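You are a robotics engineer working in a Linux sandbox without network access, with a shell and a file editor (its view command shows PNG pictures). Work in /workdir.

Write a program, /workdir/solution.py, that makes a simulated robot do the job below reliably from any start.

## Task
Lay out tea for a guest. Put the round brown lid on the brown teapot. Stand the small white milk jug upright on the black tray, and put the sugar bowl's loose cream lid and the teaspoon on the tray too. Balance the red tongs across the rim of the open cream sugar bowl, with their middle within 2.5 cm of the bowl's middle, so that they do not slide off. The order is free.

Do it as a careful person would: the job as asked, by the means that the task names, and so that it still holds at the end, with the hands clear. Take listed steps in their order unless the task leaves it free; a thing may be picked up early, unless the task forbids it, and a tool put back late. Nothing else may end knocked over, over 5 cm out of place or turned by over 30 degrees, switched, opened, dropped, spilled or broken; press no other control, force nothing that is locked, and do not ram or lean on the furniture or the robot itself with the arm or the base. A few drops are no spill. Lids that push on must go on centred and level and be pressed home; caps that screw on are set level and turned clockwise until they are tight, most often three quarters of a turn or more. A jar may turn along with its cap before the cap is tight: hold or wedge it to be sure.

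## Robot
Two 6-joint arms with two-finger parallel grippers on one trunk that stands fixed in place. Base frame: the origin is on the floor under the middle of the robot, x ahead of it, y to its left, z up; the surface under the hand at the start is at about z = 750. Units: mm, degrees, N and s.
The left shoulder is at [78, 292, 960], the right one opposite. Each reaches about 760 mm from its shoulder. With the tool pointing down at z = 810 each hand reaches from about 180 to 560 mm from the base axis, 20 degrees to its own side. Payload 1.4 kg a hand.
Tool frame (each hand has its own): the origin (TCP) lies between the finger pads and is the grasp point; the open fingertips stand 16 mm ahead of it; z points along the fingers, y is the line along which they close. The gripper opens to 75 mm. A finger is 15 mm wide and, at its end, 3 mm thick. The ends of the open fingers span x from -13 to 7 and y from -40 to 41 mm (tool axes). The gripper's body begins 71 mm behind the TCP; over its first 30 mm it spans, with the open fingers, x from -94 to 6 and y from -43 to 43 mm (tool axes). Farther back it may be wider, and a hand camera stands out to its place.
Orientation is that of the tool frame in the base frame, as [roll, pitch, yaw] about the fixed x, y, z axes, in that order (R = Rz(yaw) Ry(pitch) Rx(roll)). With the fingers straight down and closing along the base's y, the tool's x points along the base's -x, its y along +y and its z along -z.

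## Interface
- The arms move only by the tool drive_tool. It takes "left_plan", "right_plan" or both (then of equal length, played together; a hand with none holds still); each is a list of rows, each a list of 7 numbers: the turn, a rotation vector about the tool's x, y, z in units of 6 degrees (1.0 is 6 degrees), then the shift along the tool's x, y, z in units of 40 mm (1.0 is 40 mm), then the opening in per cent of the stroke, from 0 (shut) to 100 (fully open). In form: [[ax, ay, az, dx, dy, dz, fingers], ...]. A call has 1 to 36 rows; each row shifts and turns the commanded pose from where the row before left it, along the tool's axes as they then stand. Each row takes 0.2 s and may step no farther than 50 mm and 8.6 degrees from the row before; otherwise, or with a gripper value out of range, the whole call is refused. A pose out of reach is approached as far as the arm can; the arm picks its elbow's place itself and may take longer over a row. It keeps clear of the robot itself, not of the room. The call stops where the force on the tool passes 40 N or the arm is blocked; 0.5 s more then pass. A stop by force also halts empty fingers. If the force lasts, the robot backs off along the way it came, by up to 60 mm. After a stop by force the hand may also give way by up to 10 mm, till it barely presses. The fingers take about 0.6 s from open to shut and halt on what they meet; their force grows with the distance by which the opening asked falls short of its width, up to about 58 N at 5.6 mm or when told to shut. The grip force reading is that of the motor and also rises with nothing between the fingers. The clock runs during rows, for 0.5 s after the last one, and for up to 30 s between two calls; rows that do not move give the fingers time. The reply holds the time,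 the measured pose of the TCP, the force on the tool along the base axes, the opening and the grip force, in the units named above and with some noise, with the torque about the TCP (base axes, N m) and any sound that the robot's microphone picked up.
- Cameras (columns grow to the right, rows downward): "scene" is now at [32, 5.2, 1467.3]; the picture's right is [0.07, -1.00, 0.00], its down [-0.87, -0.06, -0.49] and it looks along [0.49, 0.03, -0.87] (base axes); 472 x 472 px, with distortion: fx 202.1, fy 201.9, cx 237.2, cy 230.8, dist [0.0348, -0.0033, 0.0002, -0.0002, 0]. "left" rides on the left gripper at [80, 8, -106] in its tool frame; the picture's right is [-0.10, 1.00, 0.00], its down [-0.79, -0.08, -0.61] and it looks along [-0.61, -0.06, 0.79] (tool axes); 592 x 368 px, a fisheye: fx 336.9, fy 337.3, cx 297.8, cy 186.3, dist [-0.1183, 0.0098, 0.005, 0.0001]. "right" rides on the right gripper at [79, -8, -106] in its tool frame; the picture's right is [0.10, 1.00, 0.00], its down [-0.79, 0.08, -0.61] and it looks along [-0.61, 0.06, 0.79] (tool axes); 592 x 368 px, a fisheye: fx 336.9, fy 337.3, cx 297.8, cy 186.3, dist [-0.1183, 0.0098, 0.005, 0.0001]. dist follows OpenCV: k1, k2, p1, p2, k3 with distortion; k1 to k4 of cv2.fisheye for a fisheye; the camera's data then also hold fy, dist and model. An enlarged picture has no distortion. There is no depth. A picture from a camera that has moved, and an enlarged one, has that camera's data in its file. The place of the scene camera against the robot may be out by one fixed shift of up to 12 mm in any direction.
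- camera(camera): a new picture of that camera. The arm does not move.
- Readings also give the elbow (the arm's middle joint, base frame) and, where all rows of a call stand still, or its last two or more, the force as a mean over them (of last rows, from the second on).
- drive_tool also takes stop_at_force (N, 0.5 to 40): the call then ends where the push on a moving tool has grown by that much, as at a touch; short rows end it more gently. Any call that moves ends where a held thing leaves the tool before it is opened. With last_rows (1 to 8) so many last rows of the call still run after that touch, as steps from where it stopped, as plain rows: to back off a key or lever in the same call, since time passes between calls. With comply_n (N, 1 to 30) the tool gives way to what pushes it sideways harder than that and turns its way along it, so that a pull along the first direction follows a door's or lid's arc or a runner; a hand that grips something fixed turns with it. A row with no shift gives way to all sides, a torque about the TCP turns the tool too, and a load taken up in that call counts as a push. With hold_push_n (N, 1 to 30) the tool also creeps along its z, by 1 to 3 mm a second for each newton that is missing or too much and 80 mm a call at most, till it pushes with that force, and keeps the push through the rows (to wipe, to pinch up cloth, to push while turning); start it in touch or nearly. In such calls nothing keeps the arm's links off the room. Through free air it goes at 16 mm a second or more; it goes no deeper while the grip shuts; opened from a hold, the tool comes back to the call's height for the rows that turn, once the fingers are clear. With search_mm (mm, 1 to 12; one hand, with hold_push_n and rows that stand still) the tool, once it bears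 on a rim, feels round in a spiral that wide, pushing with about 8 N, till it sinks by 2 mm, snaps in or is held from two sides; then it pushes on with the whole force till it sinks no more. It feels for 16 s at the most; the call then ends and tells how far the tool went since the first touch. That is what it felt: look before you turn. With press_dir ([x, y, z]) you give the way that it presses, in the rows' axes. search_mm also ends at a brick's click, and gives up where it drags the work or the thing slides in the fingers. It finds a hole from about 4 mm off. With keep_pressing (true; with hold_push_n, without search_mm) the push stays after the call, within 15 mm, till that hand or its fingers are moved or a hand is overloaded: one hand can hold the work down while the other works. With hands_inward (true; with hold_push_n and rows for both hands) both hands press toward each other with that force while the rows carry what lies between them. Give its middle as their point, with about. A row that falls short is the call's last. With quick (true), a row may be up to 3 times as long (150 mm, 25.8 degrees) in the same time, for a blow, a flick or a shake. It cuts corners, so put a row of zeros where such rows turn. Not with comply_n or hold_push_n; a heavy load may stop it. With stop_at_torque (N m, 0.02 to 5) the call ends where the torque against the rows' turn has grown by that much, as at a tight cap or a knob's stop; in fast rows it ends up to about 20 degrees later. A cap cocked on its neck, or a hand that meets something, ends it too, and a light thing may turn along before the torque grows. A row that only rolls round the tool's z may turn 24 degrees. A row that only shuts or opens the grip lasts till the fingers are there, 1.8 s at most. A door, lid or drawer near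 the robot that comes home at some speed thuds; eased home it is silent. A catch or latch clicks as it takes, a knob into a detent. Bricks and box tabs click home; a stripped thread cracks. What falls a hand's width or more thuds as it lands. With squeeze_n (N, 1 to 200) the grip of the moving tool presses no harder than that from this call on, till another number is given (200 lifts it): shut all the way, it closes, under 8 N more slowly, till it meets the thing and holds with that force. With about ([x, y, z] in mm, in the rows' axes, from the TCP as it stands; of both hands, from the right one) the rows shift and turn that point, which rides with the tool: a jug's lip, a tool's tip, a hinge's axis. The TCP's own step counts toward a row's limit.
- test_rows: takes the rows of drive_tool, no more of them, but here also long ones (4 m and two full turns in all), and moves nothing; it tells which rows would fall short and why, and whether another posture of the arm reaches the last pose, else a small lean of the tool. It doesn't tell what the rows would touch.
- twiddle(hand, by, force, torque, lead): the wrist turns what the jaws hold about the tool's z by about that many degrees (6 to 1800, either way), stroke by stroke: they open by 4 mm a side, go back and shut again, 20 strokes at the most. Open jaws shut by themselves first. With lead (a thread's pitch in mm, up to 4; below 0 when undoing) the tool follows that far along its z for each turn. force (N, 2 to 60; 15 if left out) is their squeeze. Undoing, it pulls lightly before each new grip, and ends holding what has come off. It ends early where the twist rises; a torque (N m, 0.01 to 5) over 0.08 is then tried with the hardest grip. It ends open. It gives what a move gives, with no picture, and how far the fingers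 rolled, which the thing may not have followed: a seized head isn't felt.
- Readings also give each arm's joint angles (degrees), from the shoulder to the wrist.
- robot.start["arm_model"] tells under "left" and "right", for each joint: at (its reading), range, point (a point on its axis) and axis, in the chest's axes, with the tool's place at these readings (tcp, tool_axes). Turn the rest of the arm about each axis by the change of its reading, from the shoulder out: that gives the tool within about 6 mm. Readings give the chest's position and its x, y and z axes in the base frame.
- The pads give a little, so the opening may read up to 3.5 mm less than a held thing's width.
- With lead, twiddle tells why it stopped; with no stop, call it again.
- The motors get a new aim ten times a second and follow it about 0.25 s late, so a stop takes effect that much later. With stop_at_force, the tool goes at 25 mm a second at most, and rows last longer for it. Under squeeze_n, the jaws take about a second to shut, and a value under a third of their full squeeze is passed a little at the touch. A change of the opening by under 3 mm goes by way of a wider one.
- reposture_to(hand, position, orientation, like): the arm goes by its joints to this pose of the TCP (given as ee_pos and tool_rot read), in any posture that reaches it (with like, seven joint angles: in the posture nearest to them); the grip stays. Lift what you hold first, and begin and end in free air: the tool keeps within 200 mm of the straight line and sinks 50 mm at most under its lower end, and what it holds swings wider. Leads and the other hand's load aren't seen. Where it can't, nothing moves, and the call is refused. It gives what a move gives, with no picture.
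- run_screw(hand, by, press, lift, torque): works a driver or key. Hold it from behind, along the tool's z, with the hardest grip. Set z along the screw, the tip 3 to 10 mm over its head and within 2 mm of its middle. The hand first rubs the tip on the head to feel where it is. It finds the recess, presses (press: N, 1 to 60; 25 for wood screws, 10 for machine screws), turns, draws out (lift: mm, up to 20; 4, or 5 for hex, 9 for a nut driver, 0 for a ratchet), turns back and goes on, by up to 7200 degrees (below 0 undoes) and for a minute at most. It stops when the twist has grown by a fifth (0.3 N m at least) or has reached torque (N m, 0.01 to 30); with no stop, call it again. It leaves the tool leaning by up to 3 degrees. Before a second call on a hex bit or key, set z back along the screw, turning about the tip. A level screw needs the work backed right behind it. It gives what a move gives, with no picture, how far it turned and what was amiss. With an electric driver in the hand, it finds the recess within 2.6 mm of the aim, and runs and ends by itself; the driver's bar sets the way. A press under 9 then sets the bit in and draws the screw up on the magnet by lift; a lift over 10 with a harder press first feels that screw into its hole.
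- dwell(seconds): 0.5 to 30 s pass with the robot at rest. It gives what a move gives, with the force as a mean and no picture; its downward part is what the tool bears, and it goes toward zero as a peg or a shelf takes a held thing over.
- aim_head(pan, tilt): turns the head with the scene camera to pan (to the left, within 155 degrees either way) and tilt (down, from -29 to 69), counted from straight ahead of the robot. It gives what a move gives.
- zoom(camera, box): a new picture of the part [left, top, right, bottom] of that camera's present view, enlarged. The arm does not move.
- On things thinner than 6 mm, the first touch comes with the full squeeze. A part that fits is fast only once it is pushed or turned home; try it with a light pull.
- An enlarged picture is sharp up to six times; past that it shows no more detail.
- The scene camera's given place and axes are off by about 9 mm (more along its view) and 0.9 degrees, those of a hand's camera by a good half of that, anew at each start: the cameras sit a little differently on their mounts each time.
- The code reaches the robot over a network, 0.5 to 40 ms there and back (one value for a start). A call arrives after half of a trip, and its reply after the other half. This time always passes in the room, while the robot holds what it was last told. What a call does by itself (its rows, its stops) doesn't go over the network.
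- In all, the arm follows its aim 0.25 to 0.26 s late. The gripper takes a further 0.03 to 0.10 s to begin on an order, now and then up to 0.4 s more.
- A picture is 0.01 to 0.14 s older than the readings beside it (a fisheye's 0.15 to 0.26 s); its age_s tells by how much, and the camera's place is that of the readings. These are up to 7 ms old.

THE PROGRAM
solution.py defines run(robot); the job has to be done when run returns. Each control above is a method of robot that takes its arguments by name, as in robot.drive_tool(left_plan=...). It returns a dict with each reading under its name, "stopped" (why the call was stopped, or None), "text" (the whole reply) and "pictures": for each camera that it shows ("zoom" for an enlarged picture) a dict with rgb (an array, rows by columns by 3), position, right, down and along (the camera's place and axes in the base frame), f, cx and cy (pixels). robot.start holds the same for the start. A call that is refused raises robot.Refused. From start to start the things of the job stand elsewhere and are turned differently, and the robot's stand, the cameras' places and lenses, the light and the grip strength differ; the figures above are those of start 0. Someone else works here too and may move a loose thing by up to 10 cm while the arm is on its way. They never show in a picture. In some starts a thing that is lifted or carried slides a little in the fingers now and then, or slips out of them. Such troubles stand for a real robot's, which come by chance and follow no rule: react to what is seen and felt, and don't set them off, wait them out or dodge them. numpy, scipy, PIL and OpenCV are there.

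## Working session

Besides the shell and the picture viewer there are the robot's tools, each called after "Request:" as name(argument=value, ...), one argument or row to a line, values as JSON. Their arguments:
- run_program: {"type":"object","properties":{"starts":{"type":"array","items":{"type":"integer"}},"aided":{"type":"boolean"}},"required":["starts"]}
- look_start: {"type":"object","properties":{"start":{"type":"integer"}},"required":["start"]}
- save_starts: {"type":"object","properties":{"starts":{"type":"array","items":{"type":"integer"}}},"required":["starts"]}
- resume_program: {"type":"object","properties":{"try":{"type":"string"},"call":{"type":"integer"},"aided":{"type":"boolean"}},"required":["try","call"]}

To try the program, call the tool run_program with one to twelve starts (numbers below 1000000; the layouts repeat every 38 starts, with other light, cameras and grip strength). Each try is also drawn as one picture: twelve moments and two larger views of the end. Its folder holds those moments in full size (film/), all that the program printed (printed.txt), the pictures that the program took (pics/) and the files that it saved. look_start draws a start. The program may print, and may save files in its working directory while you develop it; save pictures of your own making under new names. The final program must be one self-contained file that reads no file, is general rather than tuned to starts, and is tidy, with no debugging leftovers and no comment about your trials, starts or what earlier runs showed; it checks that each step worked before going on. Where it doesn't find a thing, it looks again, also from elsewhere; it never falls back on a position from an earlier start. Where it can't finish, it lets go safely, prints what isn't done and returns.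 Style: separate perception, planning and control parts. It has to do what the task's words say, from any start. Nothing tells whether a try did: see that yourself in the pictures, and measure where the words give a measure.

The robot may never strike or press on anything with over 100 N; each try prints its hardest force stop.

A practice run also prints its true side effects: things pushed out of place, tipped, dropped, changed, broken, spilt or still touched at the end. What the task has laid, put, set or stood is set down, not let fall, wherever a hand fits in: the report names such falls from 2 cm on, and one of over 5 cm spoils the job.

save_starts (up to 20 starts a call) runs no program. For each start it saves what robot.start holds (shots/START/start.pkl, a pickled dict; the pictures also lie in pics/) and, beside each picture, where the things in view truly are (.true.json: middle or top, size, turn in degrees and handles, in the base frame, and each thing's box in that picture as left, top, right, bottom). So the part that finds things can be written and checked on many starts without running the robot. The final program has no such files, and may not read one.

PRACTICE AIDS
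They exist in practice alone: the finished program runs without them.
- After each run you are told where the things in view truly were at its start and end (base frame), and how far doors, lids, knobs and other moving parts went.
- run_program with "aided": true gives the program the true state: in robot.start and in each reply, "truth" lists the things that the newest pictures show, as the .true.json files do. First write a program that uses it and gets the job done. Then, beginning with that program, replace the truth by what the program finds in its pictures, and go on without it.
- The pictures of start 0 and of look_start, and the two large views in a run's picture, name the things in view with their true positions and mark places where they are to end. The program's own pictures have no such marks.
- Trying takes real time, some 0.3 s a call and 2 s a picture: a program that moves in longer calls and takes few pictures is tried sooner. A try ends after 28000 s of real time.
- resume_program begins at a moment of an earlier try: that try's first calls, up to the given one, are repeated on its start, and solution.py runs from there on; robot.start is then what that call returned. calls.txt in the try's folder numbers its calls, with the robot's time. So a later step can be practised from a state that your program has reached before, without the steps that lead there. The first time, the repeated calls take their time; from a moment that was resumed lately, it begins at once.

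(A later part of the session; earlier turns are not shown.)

Request:
run_program(
  starts=[1026,1027,1028,1029,1030,1031,1032,1033,1034,1035,1036,1037],
)

```text
start 1026: the program ran to its end; ended at 384 s after 380 calls; force stops 0; side effects: none; picture: runs/056_start1026/film.png
truly, at the start (base frame, mm): teapot lid middle [564.0, 174.0, 770.0], turned 173.0 degrees; teapot middle [627.0, 350.0, 797.0], turned 0.0 degrees; milk jug middle [515.0, 45.0, 800.0], turned 75.0 degrees; tea tray top [372.0, -278.0, 755.0], turned -1.0 degrees; sugar bowl lid middle [650.0, 69.0, 768.0], turned -95.0 degrees; teaspoon middle [332.0, -50.0, 757.0], turned 14.0 degrees; tongs middle [341.0, 410.0, 765.0], turned -90.0 degrees; sugar bowl middle [426.0, 232.0, 782.0], turned 124.0 degrees; leather tray middle [372.0, -278.0, 761.0], turned -1.0 degrees; top desk drawer middle [459.0, 80.0, 613.0], slid to 0.0 (shut 0.0, open 360.0)
truly, at the end (base frame, mm): teapot lid middle [629.0, 352.0, 854.0], turned 162.0 degrees; teapot middle [627.0, 350.0, 797.0], turned 0.0 degrees; milk jug middle [456.0, -230.0, 805.0], turned 11.0 degrees; tea tray top [372.0, -278.0, 755.0], turned -1.0 degrees; sugar bowl lid middle [337.0, -243.0, 773.0], turned -117.0 degrees; teaspoon middle [419.0, -305.0, 762.0], turned -3.0 degrees; tongs middle [425.0, 227.0, 824.0], turned 168.0 degrees; sugar bowl middle [426.0, 232.0, 782.0], turned 123.0 degrees; leather tray middle [372.0, -278.0, 761.0], turned -1.0 degrees; tea bag middle [547.0, -510.0, 760.0]
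truly, parts that move: top desk drawer slides from 0 (shut) to 360 (open) mm: 0 at the start, 0 to 0 on the way, 0 at the end; kettle lid turns from 0 (shut) to 80 (open) degrees: 0 at the start, 0 to 0 on the way, 0 at the end; kettle switch turns from 0 (shut) to 14 (open) degrees: 0 at the start, 0 to 0 on the way, 0 at the end; desk light switch rocker turns from -7 (shut) to 7 (open) degrees: 7 at the start, 7 to 7 on the way, 7 at the end; kettle lid button slides from 0 (shut) to 3 (open) mm: -0 at the start, -0 to -0 on the way, -0 at the end; earbud case lid turns from 0 (shut) to 100 (open) degrees: -0 at the start, -0 to -0 on the way, -0 at the end; middle desk drawer slides from 0 (shut) to 360 (open) mm: 0 at the start, 0 to 0 on the way, 0 at the end
Moving the milk jug: the hand camera does not find the milk jug.
Tea is laid out.

start 1027: the program ran to its end; ended at 363 s after 370 calls; force stops 0; side effects: none; picture: runs/056_start1027/film.png
truly, at the start (base frame, mm): teapot lid middle [594.0, 215.0, 770.0], turned 63.0 degrees; teapot middle [636.0, 390.0, 797.0], turned -94.0 degrees; milk jug middle [571.0, -52.0, 800.0], turned 175.0 degrees; tea tray top [410.0, -270.0, 755.0], turned -90.0 degrees; sugar bowl lid middle [530.0, 67.0, 768.0], turned -153.0 degrees; teaspoon middle [325.0, -16.0, 757.0], turned -54.0 degrees; tongs middle [451.0, 282.0, 765.0], turned -90.0 degrees; sugar bowl middle [295.0, 130.0, 782.0], turned 0.0 degrees; leather tray middle [410.0, -270.0, 761.0], turned -90.0 degrees; top desk drawer middle [459.0, 80.0, 613.0], slid to 0.0 (shut 0.0, open 360.0)
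truly, at the end (base frame, mm): teapot lid middle [634.0, 387.0, 854.0], turned 81.0 degrees; teapot middle [636.0, 390.0, 797.0], turned -94.0 degrees; milk jug middle [428.0, -354.0, 805.0], turned -175.0 degrees; tea tray top [410.0, -270.0, 755.0], turned -90.0 degrees; sugar bowl lid middle [372.0, -192.0, 773.0], turned 176.0 degrees; teaspoon middle [428.0, -270.0, 762.0], turned -152.0 degrees; tongs middle [296.0, 133.0, 824.0], turned -46.0 degrees; sugar bowl middle [295.0, 130.0, 782.0], turned 0.0 degrees; leather tray middle [410.0, -270.0, 761.0], turned -90.0 degrees; tea bag middle [547.0, -510.0, 760.0]
truly, parts that move: top desk drawer slides from 0 (shut) to 360 (open) mm: 0 at the start, 0 to 0 on the way, 0 at the end; kettle lid turns from 0 (shut) to 80 (open) degrees: 0 at the start, 0 to 0 on the way, 0 at the end; kettle switch turns from 0 (shut) to 14 (open) degrees: 0 at the start, 0 to 0 on the way, 0 at the end; kettle lid button slides from 0 (shut) to 3 (open) mm: -0 at the start, -0 to -0 on the way, -0 at the end; desk light switch rocker turns from -7 (shut) to 7 (open) degrees: 7 at the start, 7 to 7 on the way, 7 at the end; earbud case lid turns from 0 (shut) to 100 (open) degrees: -0 at the start, -0 to -0 on the way, -0 at the end; middle desk drawer slides from 0 (shut) to 360 (open) mm: 0 at the start, 0 to 0 on the way, 0 at the end
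Tea is laid out.

start 1028: the program ran to its end; ended at 390 s after 401 calls; force stops 0; side effects: none; picture: runs/056_start1028/film.png
truly, at the start (base frame, mm): teapot lid middle [569.0, 174.0, 770.0], turned 92.0 degrees; teapot middle [537.0, 357.0, 797.0], turned -48.0 degrees; milk jug middle [558.0, -60.0, 800.0], turned 0.0 degrees; tea tray top [410.0, -270.0, 755.0], turned -90.0 degrees; sugar bowl lid middle [576.0, 59.0, 768.0], turned -18.0 degrees; teaspoon middle [377.0, -30.0, 757.0], turned 147.0 degrees; tongs middle [325.0, 305.0, 765.0], turned -90.0 degrees; sugar bowl middle [364.0, 96.0, 782.0], turned 119.0 degrees; leather tray middle [410.0, -270.0, 761.0], turned -90.0 degrees
truly, at the end (base frame, mm): teapot lid middle [538.0, 355.0, 854.0], turned 112.0 degrees; teapot middle [537.0, 357.0, 797.0], turned -48.0 degrees; milk jug middle [444.0, -359.0, 805.0], turned -38.0 degrees; tea tray top [410.0, -270.0, 755.0], turned -90.0 degrees; sugar bowl lid middle [383.0, -192.0, 773.0], turned -61.0 degrees; teaspoon middle [410.0, -290.0, 762.0], turned -180.0 degrees; tongs middle [356.0, 94.0, 824.0], turned 145.0 degrees; sugar bowl middle [364.0, 96.0, 782.0], turned 119.0 degrees; leather tray middle [410.0, -270.0, 761.0], turned -90.0 degrees; tea bag middle [547.0, -510.0, 760.0]
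truly, parts that move: top desk drawer slides from 0 (shut) to 360 (open) mm: 0 at the start, 0 to 0 on the way, 0 at the end; kettle lid turns from 0 (shut) to 80 (open) degrees: 0 at the start, 0 to 0 on the way, 0 at the end; kettle switch turns from 0 (shut) to 14 (open) degrees: 0 at the start, 0 to 0 on the way, 0 at the end; desk light switch rocker turns from -7 (shut) to 7 (open) degrees: 7 at the start, 7 to 7 on the way, 7 at the end; kettle lid button slides from 0 (shut) to 3 (open) mm: -0 at the start, -0 to -0 on the way, -0 at the end; earbud case lid turns from 0 (shut) to 100 (open) degrees: -0 at the start, -0 to -0 on the way, -0 at the end; middle desk drawer slides from 0 (shut) to 360 (open) mm: 0 at the start, 0 to 0 on the way, 0 at the end
Moving the sugar bowl lid: the fingers have lost their hold.
Tea is laid out.

start 1029: the program ran to its end; ended at 376 s after 382 calls; force stops 0; side effects: none; picture: runs/056_start1029/film.png
truly, at the start (base frame, mm): teapot lid middle [552.0, 225.0, 770.0], turned 73.0 degrees; teapot middle [679.0, 453.0, 797.0], turned 180.0 degrees; milk jug middle [558.0, -60.0, 800.0], turned 0.0 degrees; tea tray top [410.0, -270.0, 755.0], turned -90.0 degrees; sugar bowl lid middle [567.0, 121.0, 768.0], turned 11.0 degrees; teaspoon middle [400.0, 59.0, 757.0], turned -12.0 degrees; tongs middle [346.0, 349.0, 765.0], turned -90.0 degrees; sugar bowl middle [429.0, 190.0, 782.0], turned 102.0 degrees; leather tray middle [410.0, -270.0, 761.0], turned -90.0 degrees; top desk drawer middle [459.0, 80.0, 613.0], slid to 0.0 (shut 0.0, open 360.0)
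truly, at the end (base frame, mm): teapot lid middle [674.0, 454.0, 854.0], turned 136.0 degrees; teapot middle [679.0, 453.0, 797.0], turned 180.0 degrees; milk jug middle [426.0, -347.0, 805.0], turned -15.0 degrees; tea tray top [410.0, -270.0, 755.0], turned -90.0 degrees; sugar bowl lid middle [369.0, -185.0, 773.0], turned -57.0 degrees; teaspoon middle [416.0, -266.0, 762.0], turned 4.0 degrees; tongs middle [421.0, 187.0, 824.0], turned 163.0 degrees; sugar bowl middle [429.0, 190.0, 782.0], turned 103.0 degrees; leather tray middle [410.0, -270.0, 761.0], turned -90.0 degrees; tea bag middle [547.0, -510.0, 760.0]
truly, parts that move: top desk drawer slides from 0 (shut) to 360 (open) mm: 0 at the start, 0 to 0 on the way, 0 at the end; kettle lid turns from 0 (shut) to 80 (open) degrees: 0 at the start, 0 to 0 on the way, 0 at the end; kettle switch turns from 0 (shut) to 14 (open) degrees: 0 at the start, 0 to 0 on the way, 0 at the end; desk light switch rocker turns from -7 (shut) to 7 (open) degrees: 7 at the start, 7 to 7 on the way, 7 at the end; kettle lid button slides from 0 (shut) to 3 (open) mm: -0 at the start, -0 to -0 on the way, -0 at the end; earbud case lid turns from 0 (shut) to 100 (open) degrees: -0 at the start, -0 to -0 on the way, -0 at the end; middle desk drawer slides from 0 (shut) to 360 (open) mm: 0 at the start, 0 to 0 on the way, 0 at the end
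Tea is laid out.

start 1030: the program ran to its end; ended at 362 s after 373 calls; force stops 0; side effects: none; picture: runs/056_start1030/film.png
truly, at the start (base frame, mm): teapot lid middle [543.0, 207.0, 770.0], turned -59.0 degrees; teapot middle [583.0, 436.0, 797.0], turned -60.0 degrees; milk jug middle [558.0, -10.0, 800.0], turned 0.0 degrees; tea tray top [377.0, -231.0, 755.0], turned -92.0 degrees; sugar bowl lid middle [579.0, 92.0, 768.0], turned -21.0 degrees; teaspoon middle [397.0, 38.0, 757.0], turned 168.0 degrees; tongs middle [384.0, 453.0, 765.0], turned -90.0 degrees; sugar bowl middle [327.0, 227.0, 782.0], turned -96.0 degrees; leather tray middle [377.0, -231.0, 761.0], turned -92.0 degrees; top desk drawer middle [459.0, 130.0, 613.0], slid to 0.0 (shut 0.0, open 360.0)
truly, at the end (base frame, mm): teapot lid middle [583.0, 433.0, 854.0], turned -34.0 degrees; teapot middle [583.0, 436.0, 797.0], turned -60.0 degrees; milk jug middle [394.0, -313.0, 805.0], turned -14.0 degrees; tea tray top [377.0, -231.0, 755.0], turned -92.0 degrees; sugar bowl lid middle [337.0, -149.0, 773.0], turned -57.0 degrees; teaspoon middle [383.0, -231.0, 762.0], turned -169.0 degrees; tongs middle [325.0, 223.0, 824.0], turned 166.0 degrees; sugar bowl middle [327.0, 227.0, 782.0], turned -95.0 degrees; leather tray middle [377.0, -231.0, 761.0], turned -92.0 degrees; tea bag middle [547.0, -460.0, 760.0]
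truly, parts that move: top desk drawer slides from 0 (shut) to 360 (open) mm: 0 at the start, 0 to 0 on the way, 0 at the end; kettle lid turns from 0 (shut) to 80 (open) degrees: 0 at the start, 0 to 0 on the way, 0 at the end; kettle switch turns from 0 (shut) to 14 (open) degrees: 0 at the start, 0 to 0 on the way, 0 at the end; desk light switch rocker turns from -7 (shut) to 7 (open) degrees: 7 at the start, 7 to 7 on the way, 7 at the end; kettle lid button slides from 0 (shut) to 3 (open) mm: -0 at the start, -0 to -0 on the way, -0 at the end; earbud case lid turns from 0 (shut) to 100 (open) degrees: -0 at the start, -0 to -0 on the way, -0 at the end; middle desk drawer slides from 0 (shut) to 360 (open) mm: 0 at the start, 0 to 0 on the way, 0 at the end
Tea is laid out.

start 1031: the program ran to its end; ended at 357 s after 360 calls; force stops 0; side effects: none; picture: runs/056_start1031/film.png
truly, at the start (base frame, mm): teapot lid middle [541.0, 201.0, 770.0], turned 142.0 degrees; teapot middle [666.0, 439.0, 797.0], turned 172.0 degrees; milk jug middle [499.0, -25.0, 800.0], turned -100.0 degrees; tea tray top [410.0, -270.0, 755.0], turned -90.0 degrees; sugar bowl lid middle [624.0, 41.0, 768.0], turned -13.0 degrees; teaspoon middle [295.0, -35.0, 757.0], turned -133.0 degrees; tongs middle [389.0, 434.0, 765.0], turned -90.0 degrees; sugar bowl middle [337.0, 131.0, 782.0], turned 69.0 degrees; leather tray middle [410.0, -270.0, 761.0], turned -90.0 degrees; top desk drawer middle [459.0, 80.0, 613.0], slid to 0.0 (shut 0.0, open 360.0)
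truly, at the end (base frame, mm): teapot lid middle [661.0, 440.0, 854.0], turned 167.0 degrees; teapot middle [666.0, 439.0, 797.0], turned 172.0 degrees; milk jug middle [413.0, -351.0, 805.0], turned -173.0 degrees; tea tray top [410.0, -270.0, 755.0], turned -90.0 degrees; sugar bowl lid middle [379.0, -177.0, 773.0], turned -60.0 degrees; teaspoon middle [412.0, -251.0, 762.0], turned -173.0 degrees; tongs middle [329.0, 129.0, 824.0], turned 149.0 degrees; sugar bowl middle [337.0, 131.0, 782.0], turned 70.0 degrees; leather tray middle [410.0, -270.0, 761.0], turned -90.0 degrees; tea bag middle [547.0, -510.0, 760.0]
truly, parts that move: top desk drawer slides from 0 (shut) to 360 (open) mm: 0 at the start, 0 to 0 on the way, 0 at the end; kettle lid turns from 0 (shut) to 80 (open) degrees: 0 at the start, 0 to 0 on the way, 0 at the end; kettle switch turns from 0 (shut) to 14 (open) degrees: 0 at the start, 0 to 0 on the way, 0 at the end; kettle lid button slides from 0 (shut) to 3 (open) mm: -0 at the start, -0 to -0 on the way, -0 at the end; desk light switch rocker turns from -7 (shut) to 7 (open) degrees: 7 at the start, 7 to 7 on the way, 7 at the end; earbud case lid turns from 0 (shut) to 100 (open) degrees: -0 at the start, -0 to -0 on the way, -0 at the end; middle desk drawer slides from 0 (shut) to 360 (open) mm: 0 at the start, 0 to 0 on the way, 0 at the end
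Tea is laid out.

start 1032: the program ran to its end; ended at 552 s after 486 calls; force stops 0; side effects: none; picture: runs/056_start1032/film.png
truly, at the start (base frame, mm): teapot lid middle [548.0, 118.0, 770.0], turned 101.0 degrees; teapot middle [603.0, 380.0, 797.0], turned -94.0 degrees; milk jug middle [558.0, -60.0, 800.0], turned 0.0 degrees; tea tray top [340.0, -292.0, 755.0], turned 94.0 degrees; sugar bowl lid middle [661.0, 59.0, 768.0], turned -21.0 degrees; teaspoon middle [451.0, 78.0, 757.0], turned -68.0 degrees; tongs middle [471.0, 301.0, 765.0], turned -90.0 degrees; sugar bowl middle [313.0, 125.0, 782.0], turned 150.0 degrees; leather tray middle [340.0, -292.0, 761.0], turned 94.0 degrees; top desk drawer middle [459.0, 80.0, 613.0], slid to 0.0 (shut 0.0, open 360.0)
truly, at the end (base frame, mm): teapot lid middle [603.0, 378.0, 854.0], turned 164.0 degrees; teapot middle [603.0, 380.0, 797.0], turned -94.0 degrees; milk jug middle [363.0, -375.0, 805.0], turned -26.0 degrees; tea tray top [340.0, -292.0, 755.0], turned 94.0 degrees; sugar bowl lid middle [320.0, -206.0, 773.0], turned -62.0 degrees; teaspoon middle [360.0, -288.0, 762.0], turned 23.0 degrees; tongs middle [317.0, 128.0, 824.0], turned -35.0 degrees; sugar bowl middle [313.0, 125.0, 782.0], turned 150.0 degrees; leather tray middle [340.0, -292.0, 761.0], turned 94.0 degrees; tea bag middle [547.0, -510.0, 760.0]
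truly, parts that move: top desk drawer slides from 0 (shut) to 360 (open) mm: 0 at the start, 0 to 0 on the way, 0 at the end; kettle lid turns from 0 (shut) to 80 (open) degrees: 0 at the start, 0 to 0 on the way, 0 at the end; kettle switch turns from 0 (shut) to 14 (open) degrees: 0 at the start, 0 to 0 on the way, 0 at the end; desk light switch rocker turns from -7 (shut) to 7 (open) degrees: 7 at the start, 7 to 7 on the way, 7 at the end; kettle lid button slides from 0 (shut) to 3 (open) mm: -0 at the start, -0 to -0 on the way, -0 at the end; earbud case lid turns from 0 (shut) to 100 (open) degrees: -0 at the start, -0 to -0 on the way, -0 at the end; middle desk drawer slides from 0 (shut) to 360 (open) mm: 0 at the start, 0 to 0 on the way, 0 at the end
Moving the teapot lid: the fingers have lost their hold.
Moving the teaspoon: the fingers have not taken a proper hold.
Moving the milk jug: the hand camera does not find the milk jug.
Tea is laid out.

start 1033: the program ran to its end; ended at 428 s after 423 calls; force stops 0; side effects: none; picture: runs/056_start1033/film.png
truly, at the start (base frame, mm): teapot lid middle [502.0, 160.0, 770.0], turned -60.0 degrees; teapot middle [590.0, 328.0, 797.0], turned -176.0 degrees; milk jug middle [586.0, -112.0, 800.0], turned 93.0 degrees; tea tray top [350.0, -253.0, 755.0], turned -82.0 degrees; sugar bowl lid middle [623.0, 120.0, 768.0], turned 124.0 degrees; teaspoon middle [314.0, -35.0, 757.0], turned -2.0 degrees; tongs middle [343.0, 251.0, 765.0], turned -90.0 degrees; sugar bowl middle [292.0, 64.0, 782.0], turned 113.0 degrees; leather tray middle [350.0, -253.0, 761.0], turned -82.0 degrees; top desk drawer middle [459.0, 30.0, 613.0], slid to 0.0 (shut 0.0, open 360.0)
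truly, at the end (base frame, mm): teapot lid middle [587.0, 329.0, 854.0], turned -41.0 degrees; teapot middle [590.0, 328.0, 797.0], turned -176.0 degrees; milk jug middle [387.0, -326.0, 805.0], turned 18.0 degrees; tea tray top [350.0, -253.0, 755.0], turned -82.0 degrees; sugar bowl lid middle [319.0, -174.0, 773.0], turned 76.0 degrees; teaspoon middle [359.0, -251.0, 762.0], turned 11.0 degrees; tongs middle [287.0, 62.0, 824.0], turned 133.0 degrees; sugar bowl middle [291.0, 63.0, 782.0], turned 115.0 degrees; leather tray middle [350.0, -253.0, 761.0], turned -82.0 degrees; tea bag middle [547.0, -560.0, 760.0]
truly, parts that move: top desk drawer slides from 0 (shut) to 360 (open) mm: 0 at the start, 0 to 0 on the way, 0 at the end; kettle lid button slides from 0 (shut) to 3 (open) mm: -0 at the start, -0 to -0 on the way, -0 at the end; kettle lid turns from 0 (shut) to 80 (open) degrees: 0 at the start, 0 to 0 on the way, 0 at the end; kettle switch turns from 0 (shut) to 14 (open) degrees: 0 at the start, 0 to 0 on the way, 0 at the end; desk light switch rocker turns from -7 (shut) to 7 (open) degrees: 7 at the start, 7 to 7 on the way, 7 at the end; earbud case lid turns from 0 (shut) to 100 (open) degrees: -0 at the start, -0 to -0 on the way, -0 at the end; middle desk drawer slides from 0 (shut) to 360 (open) mm: 0 at the start, 0 to 0 on the way, 0 at the end
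Moving the teaspoon: the fingers have lost their hold.
Moving the tongs: the hand camera does not find the tongs.
Tea is laid out.

start 1034: the program ran to its end; ended at 465 s after 469 calls; force stops 0; side effects: none; picture: runs/056_start1034/film.png
truly, at the start (base frame, mm): teapot lid middle [510.0, 230.0, 770.0], turned -90.0 degrees; teapot middle [577.0, 383.0, 797.0], turned -8.0 degrees; milk jug middle [524.0, -26.0, 800.0], turned 137.0 degrees; tea tray top [410.0, -270.0, 755.0], turned -90.0 degrees; sugar bowl lid middle [563.0, 126.0, 768.0], turned 35.0 degrees; teaspoon middle [310.0, 97.0, 757.0], turned -8.0 degrees; tongs middle [354.0, 441.0, 765.0], turned -90.0 degrees; sugar bowl middle [311.0, 226.0, 782.0], turned 149.0 degrees; leather tray middle [410.0, -270.0, 761.0], turned -90.0 degrees; top desk drawer middle [459.0, 80.0, 613.0], slid to 0.0 (shut 0.0, open 360.0)
truly, at the end (base frame, mm): teapot lid middle [670.0, 423.0, 854.0], turned -51.0 degrees; teapot middle [667.0, 425.0, 797.0], turned -8.0 degrees; milk jug middle [415.0, -353.0, 805.0], turned 173.0 degrees; tea tray top [410.0, -270.0, 755.0], turned -90.0 degrees; sugar bowl lid middle [375.0, -194.0, 773.0], turned -4.0 degrees; teaspoon middle [427.0, -275.0, 762.0], turned 30.0 degrees; tongs middle [306.0, 222.0, 824.0], turned 164.0 degrees; sugar bowl middle [311.0, 226.0, 782.0], turned 149.0 degrees; leather tray middle [410.0, -270.0, 761.0], turned -90.0 degrees; tea bag middle [547.0, -510.0, 760.0]
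truly, parts that move: top desk drawer slides from 0 (shut) to 360 (open) mm: 0 at the start, 0 to 0 on the way, 0 at the end; kettle lid turns from 0 (shut) to 80 (open) degrees: 0 at the start, 0 to 0 on the way, 0 at the end; kettle switch turns from 0 (shut) to 14 (open) degrees: 0 at the start, 0 to 0 on the way, 0 at the end; kettle lid button slides from 0 (shut) to 3 (open) mm: -0 at the start, -0 to -0 on the way, -0 at the end; desk light switch rocker turns from -7 (shut) to 7 (open) degrees: 7 at the start, 7 to 7 on the way, 7 at the end; earbud case lid turns from 0 (shut) to 100 (open) degrees: -0 at the start, -0 to -0 on the way, -0 at the end; middle desk drawer slides from 0 (shut) to 360 (open) mm: 0 at the start, 0 to 0 on the way, 0 at the end
Moving the teapot lid: the teapot is not where it was.
Tea is laid out.

start 1035: the program ran to its end; ended at 353 s after 356 calls; force stops 0; side effects: none; picture: runs/056_start1035/film.png
truly, at the start (base frame, mm): teapot lid middle [540.0, 182.0, 770.0], turned -170.0 degrees; teapot middle [491.0, 370.0, 797.0], turned 79.0 degrees; milk jug middle [520.0, -45.0, 800.0], turned 0.0 degrees; tea tray top [360.0, -270.0, 755.0], turned -90.0 degrees; sugar bowl lid middle [533.0, 70.0, 768.0], turned 97.0 degrees; teaspoon middle [263.0, -32.0, 757.0], turned -24.0 degrees; tongs middle [357.0, 326.0, 765.0], turned -90.0 degrees; sugar bowl middle [345.0, 115.0, 782.0], turned 41.0 degrees; leather tray middle [360.0, -270.0, 761.0], turned -90.0 degrees; top desk drawer middle [409.0, 80.0, 613.0], slid to 0.0 (shut 0.0, open 360.0); stoneware cup middle [718.0, 187.0, 785.0], turned 111.0 degrees; stoneware cup middle [719.0, 275.0, 785.0], turned 44.0 degrees; kettle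 lid middle [763.0, 77.0, 896.0], turned to 0.0 degrees (shut 0.0, open 80.0); electric kettle middle [761.0, 60.0, 824.0], turned -99.0 degrees
truly, at the end (base frame, mm): teapot lid middle [490.0, 374.0, 854.0], turned -148.0 degrees; teapot middle [491.0, 370.0, 797.0], turned 79.0 degrees; milk jug middle [382.0, -356.0, 805.0], turned -20.0 degrees; tea tray top [361.0, -271.0, 755.0], turned -90.0 degrees; sugar bowl lid middle [324.0, -188.0, 773.0], turned 71.0 degrees; teaspoon middle [367.0, -267.0, 762.0], turned -149.0 degrees; tongs middle [338.0, 113.0, 824.0], turned 148.0 degrees; sugar bowl middle [345.0, 115.0, 782.0], turned 41.0 degrees; leather tray middle [361.0, -271.0, 761.0], turned -90.0 degrees; tea bag middle [497.0, -510.0, 760.0]; tea bag middle [560.0, -508.0, 760.0]; bamboo dish middle [560.0, -508.0, 757.0], turned -89.0 degrees; mobile phone middle [563.0, 579.0, 755.0], turned -84.0 degrees
truly, parts that move: top desk drawer slides from 0 (shut) to 360 (open) mm: 0 at the start, 0 to 0 on the way, 0 at the end; kettle lid turns from 0 (shut) to 80 (open) degrees: 0 at the start, 0 to 0 on the way, 0 at the end; kettle switch turns from 0 (shut) to 14 (open) degrees: 0 at the start, 0 to 0 on the way, 0 at the end; desk light switch rocker turns from -7 (shut) to 7 (open) degrees: 7 at the start, 7 to 7 on the way, 7 at the end; kettle lid button slides from 0 (shut) to 3 (open) mm: -0 at the start, -0 to -0 on the way, -0 at the end; earbud case lid turns from 0 (shut) to 100 (open) degrees: -0 at the start, -0 to -0 on the way, -0 at the end; middle desk drawer slides from 0 (shut) to 360 (open) mm: 0 at the start, 0 to 0 on the way, 0 at the end
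Tea is laid out.

start 1036: the program ran to its end; ended at 436 s after 436 calls; force stops 0; side effects: none; picture: runs/056_start1036/film.png
truly, at the start (base frame, mm): teapot lid middle [576.0, 179.0, 770.0], turned 115.0 degrees; teapot middle [577.0, 350.0, 797.0], turned 0.0 degrees; milk jug middle [538.0, -68.0, 800.0], turned 94.0 degrees; tea tray top [332.0, -256.0, 755.0], turned 97.0 degrees; sugar bowl lid middle [535.0, 68.0, 768.0], turned -79.0 degrees; teaspoon middle [404.0, 21.0, 757.0], turned 93.0 degrees; tongs middle [379.0, 464.0, 765.0], turned -90.0 degrees; sugar bowl middle [312.0, 206.0, 782.0], turned 9.0 degrees; leather tray middle [332.0, -256.0, 761.0], turned 97.0 degrees; top desk drawer middle [409.0, 80.0, 613.0], slid to 0.0 (shut 0.0, open 360.0); stoneware cup middle [719.0, 187.0, 785.0], turned 111.0 degrees; stoneware cup middle [719.0, 275.0, 785.0], turned 44.0 degrees
truly, at the end (base frame, mm): teapot lid middle [581.0, 349.0, 854.0], turned 135.0 degrees; teapot middle [577.0, 350.0, 797.0], turned 0.0 degrees; milk jug middle [354.0, -335.0, 805.0], turned -10.0 degrees; tea tray top [332.0, -256.0, 755.0], turned 97.0 degrees; sugar bowl lid middle [328.0, -177.0, 773.0], turned -120.0 degrees; teaspoon middle [337.0, -273.0, 762.0], turned 8.0 degrees; tongs middle [304.0, 203.0, 824.0], turned 161.0 degrees; sugar bowl middle [312.0, 206.0, 782.0], turned 9.0 degrees; leather tray middle [332.0, -256.0, 761.0], turned 97.0 degrees; tea bag middle [497.0, -510.0, 760.0]; tea bag middle [560.0, -508.0, 760.0]; bamboo dish middle [560.0, -508.0, 757.0], turned -89.0 degrees; mobile phone middle [563.0, 579.0, 755.0], turned -84.0 degrees
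truly, parts that move: top desk drawer slides from 0 (shut) to 360 (open) mm: 0 at the start, 0 to 0 on the way, 0 at the end; kettle lid turns from 0 (shut) to 80 (open) degrees: 0 at the start, 0 to 0 on the way, 0 at the end; kettle lid button slides from 0 (shut) to 3 (open) mm: -0 at the start, -0 to -0 on the way, -0 at the end; kettle switch turns from 0 (shut) to 14 (open) degrees: 0 at the start, 0 to 0 on the way, 0 at the end; desk light switch rocker turns from -7 (shut) to 7 (open) degrees: 7 at the start, 7 to 7 on the way, 7 at the end; earbud case lid turns from 0 (shut) to 100 (open) degrees: -0 at the start, -0 to -0 on the way, -0 at the end; middle desk drawer slides from 0 (shut) to 360 (open) mm: 0 at the start, 0 to 0 on the way, 0 at the end
Moving the sugar bowl lid: the fingers have lost their hold.
Tea is laid out.

start 1037: the program ran to its end; ended at 361 s after 365 calls; force stops 0; side effects: none; picture: runs/056_start1037/film.png
truly, at the start (base frame, mm): teapot lid middle [560.0, 196.0, 770.0], turned 8.0 degrees; teapot middle [577.0, 350.0, 797.0], turned 0.0 degrees; milk jug middle [562.0, -59.0, 800.0], turned -14.0 degrees; tea tray top [290.0, -322.0, 755.0], turned 88.0 degrees; sugar bowl lid middle [552.0, 86.0, 768.0], turned 95.0 degrees; teaspoon middle [247.0, 47.0, 757.0], turned -49.0 degrees; tongs middle [394.0, 277.0, 765.0], turned -90.0 degrees; sugar bowl middle [417.0, 127.0, 782.0], turned 173.0 degrees; leather tray middle [290.0, -322.0, 761.0], turned 88.0 degrees; top desk drawer middle [409.0, 80.0, 613.0], slid to 0.0 (shut 0.0, open 360.0); stoneware cup middle [718.0, 187.0, 785.0], turned 111.0 degrees; cleaning cloth middle [645.0, -261.0, 755.0], its own corners [[497.0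, -212.0, 751.0], [633.0, -395.0, 751.0], [776.0, -320.0, 754.0], [644.0, -142.0, 773.0]], 66% lying open; stoneware cup middle [719.0, 275.0, 785.0], turned 44.0 degrees
truly, at the end (base frame, mm): teapot lid middle [579.0, 352.0, 854.0], turned 26.0 degrees; teapot middle [577.0, 350.0, 797.0], turned 0.0 degrees; milk jug middle [331.0, -419.0, 805.0], turned 31.0 degrees; tea tray top [290.0, -322.0, 755.0], turned 88.0 degrees; sugar bowl lid middle [267.0, -235.0, 773.0], turned 78.0 degrees; teaspoon middle [316.0, -327.0, 762.0], turned -142.0 degrees; tongs middle [419.0, 118.0, 824.0], turned 156.0 degrees; sugar bowl middle [421.0, 125.0, 782.0], turned 174.0 degrees; leather tray middle [290.0, -322.0, 761.0], turned 88.0 degrees; tea bag middle [497.0, -510.0, 760.0]; tea bag middle [560.0, -508.0, 760.0]; bamboo dish middle [560.0, -508.0, 757.0], turned -89.0 degrees; mobile phone middle [563.0, 579.0, 755.0], turned -84.0 degrees
truly, parts that move: top desk drawer slides from 0 (shut) to 360 (open) mm: 0 at the start, 0 to 0 on the way, 0 at the end; kettle lid turns from 0 (shut) to 80 (open) degrees: 0 at the start, 0 to 0 on the way, 0 at the end; kettle switch turns from 0 (shut) to 14 (open) degrees: 0 at the start, 0 to 0 on the way, 0 at the end; kettle lid button slides from 0 (shut) to 3 (open) mm: -0 at the start, -0 to -0 on the way, -0 at the end; desk light switch rocker turns from -7 (shut) to 7 (open) degrees: 7 at the start, 7 to 7 on the way, 7 at the end; earbud case lid turns from 0 (shut) to 100 (open) degrees: -0 at the start, -0 to -0 on the way, -0 at the end; middle desk drawer slides from 0 (shut) to 360 (open) mm: 0 at the start, 0 to 0 on the way, 0 at the end
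Tea is laid out.
```

View /workdir/runs/056_start1032/film.png

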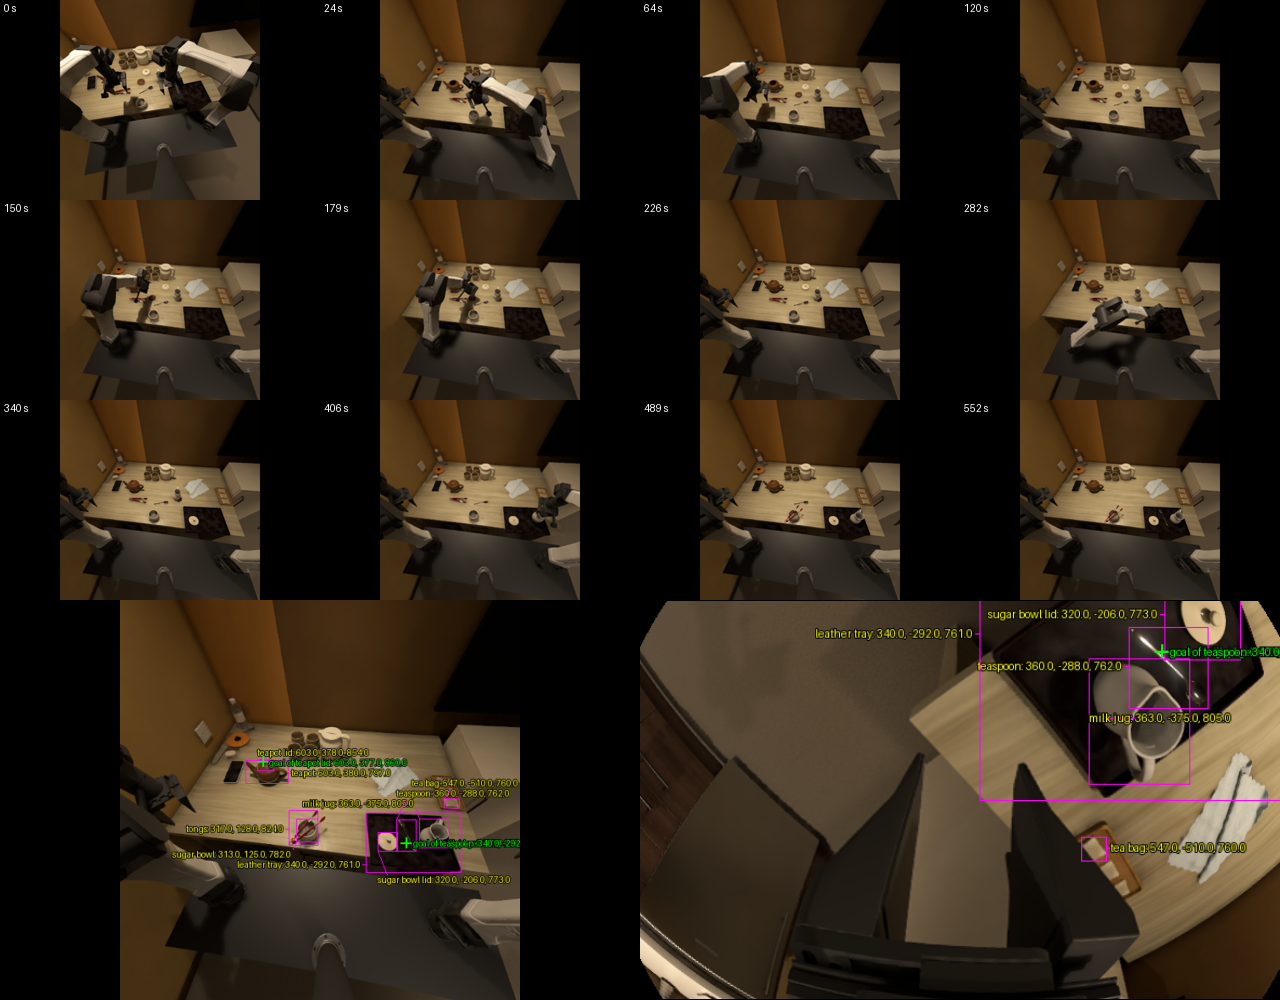

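```bash
cd /workdir; ls runs/056_start1032 runs/056_start1032/film; cat runs/056_start1032/printed.txt; head -c 600 runs/056_start1032/calls.txt; cmp solution.py dev/release_055.py && echo same
```

```text
runs/056_start1032:
calls.txt
film
film.png
pics
printed.txt
solution.py

runs/056_start1032/film:
00_0s.png
01_24s.png
02_64s.png
03_120s.png
04_150s.png
05_179s.png
06_226s.png
07_282s.png
08_340s.png
09_406s.png
10_489s.png
11_552s.png
Moving the teapot lid: the fingers have lost their hold.
Moving the teaspoon: the fingers have not taken a proper hold.
Moving the milk jug: the hand camera does not find the milk jug.
Tea is laid out.
1 2.7 s drive_tool
2 3.9 s aim_head
3 3.9 s camera
4 3.9 s zoom
5 3.9 s zoom
6 3.9 s zoom
7 3.9 s zoom
8 4.0 s zoom
9 4.0 s zoom
10 4.0 s zoom
11 4.0 s zoom
12 8.9 s drive_tool
13 9.9 s dwell
14 9.9 s camera
15 11.7 s drive_tool
16 12.7 s dwell
17 12.7 s camera
18 14.7 s drive_tool
19 15.7 s dwell
20 15.7 s camera
21 19.4 s drive_tool
22 24.0 s drive_tool
23 25.0 s dwell
24 25.0 s camera
25 26.8 s drive_tool
26 27.8 s dwell
27 27.8 s camera
28 29.5 s drive_tool
29 30.5 s dwell
30 30.5 s camera
31 34.7 s drive_tool
32 36.6 s camera
33 36.6 s zoom
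34 36.6 s zoom
35 36.6 s zoom
36 36.6 s zoom
37 same
```

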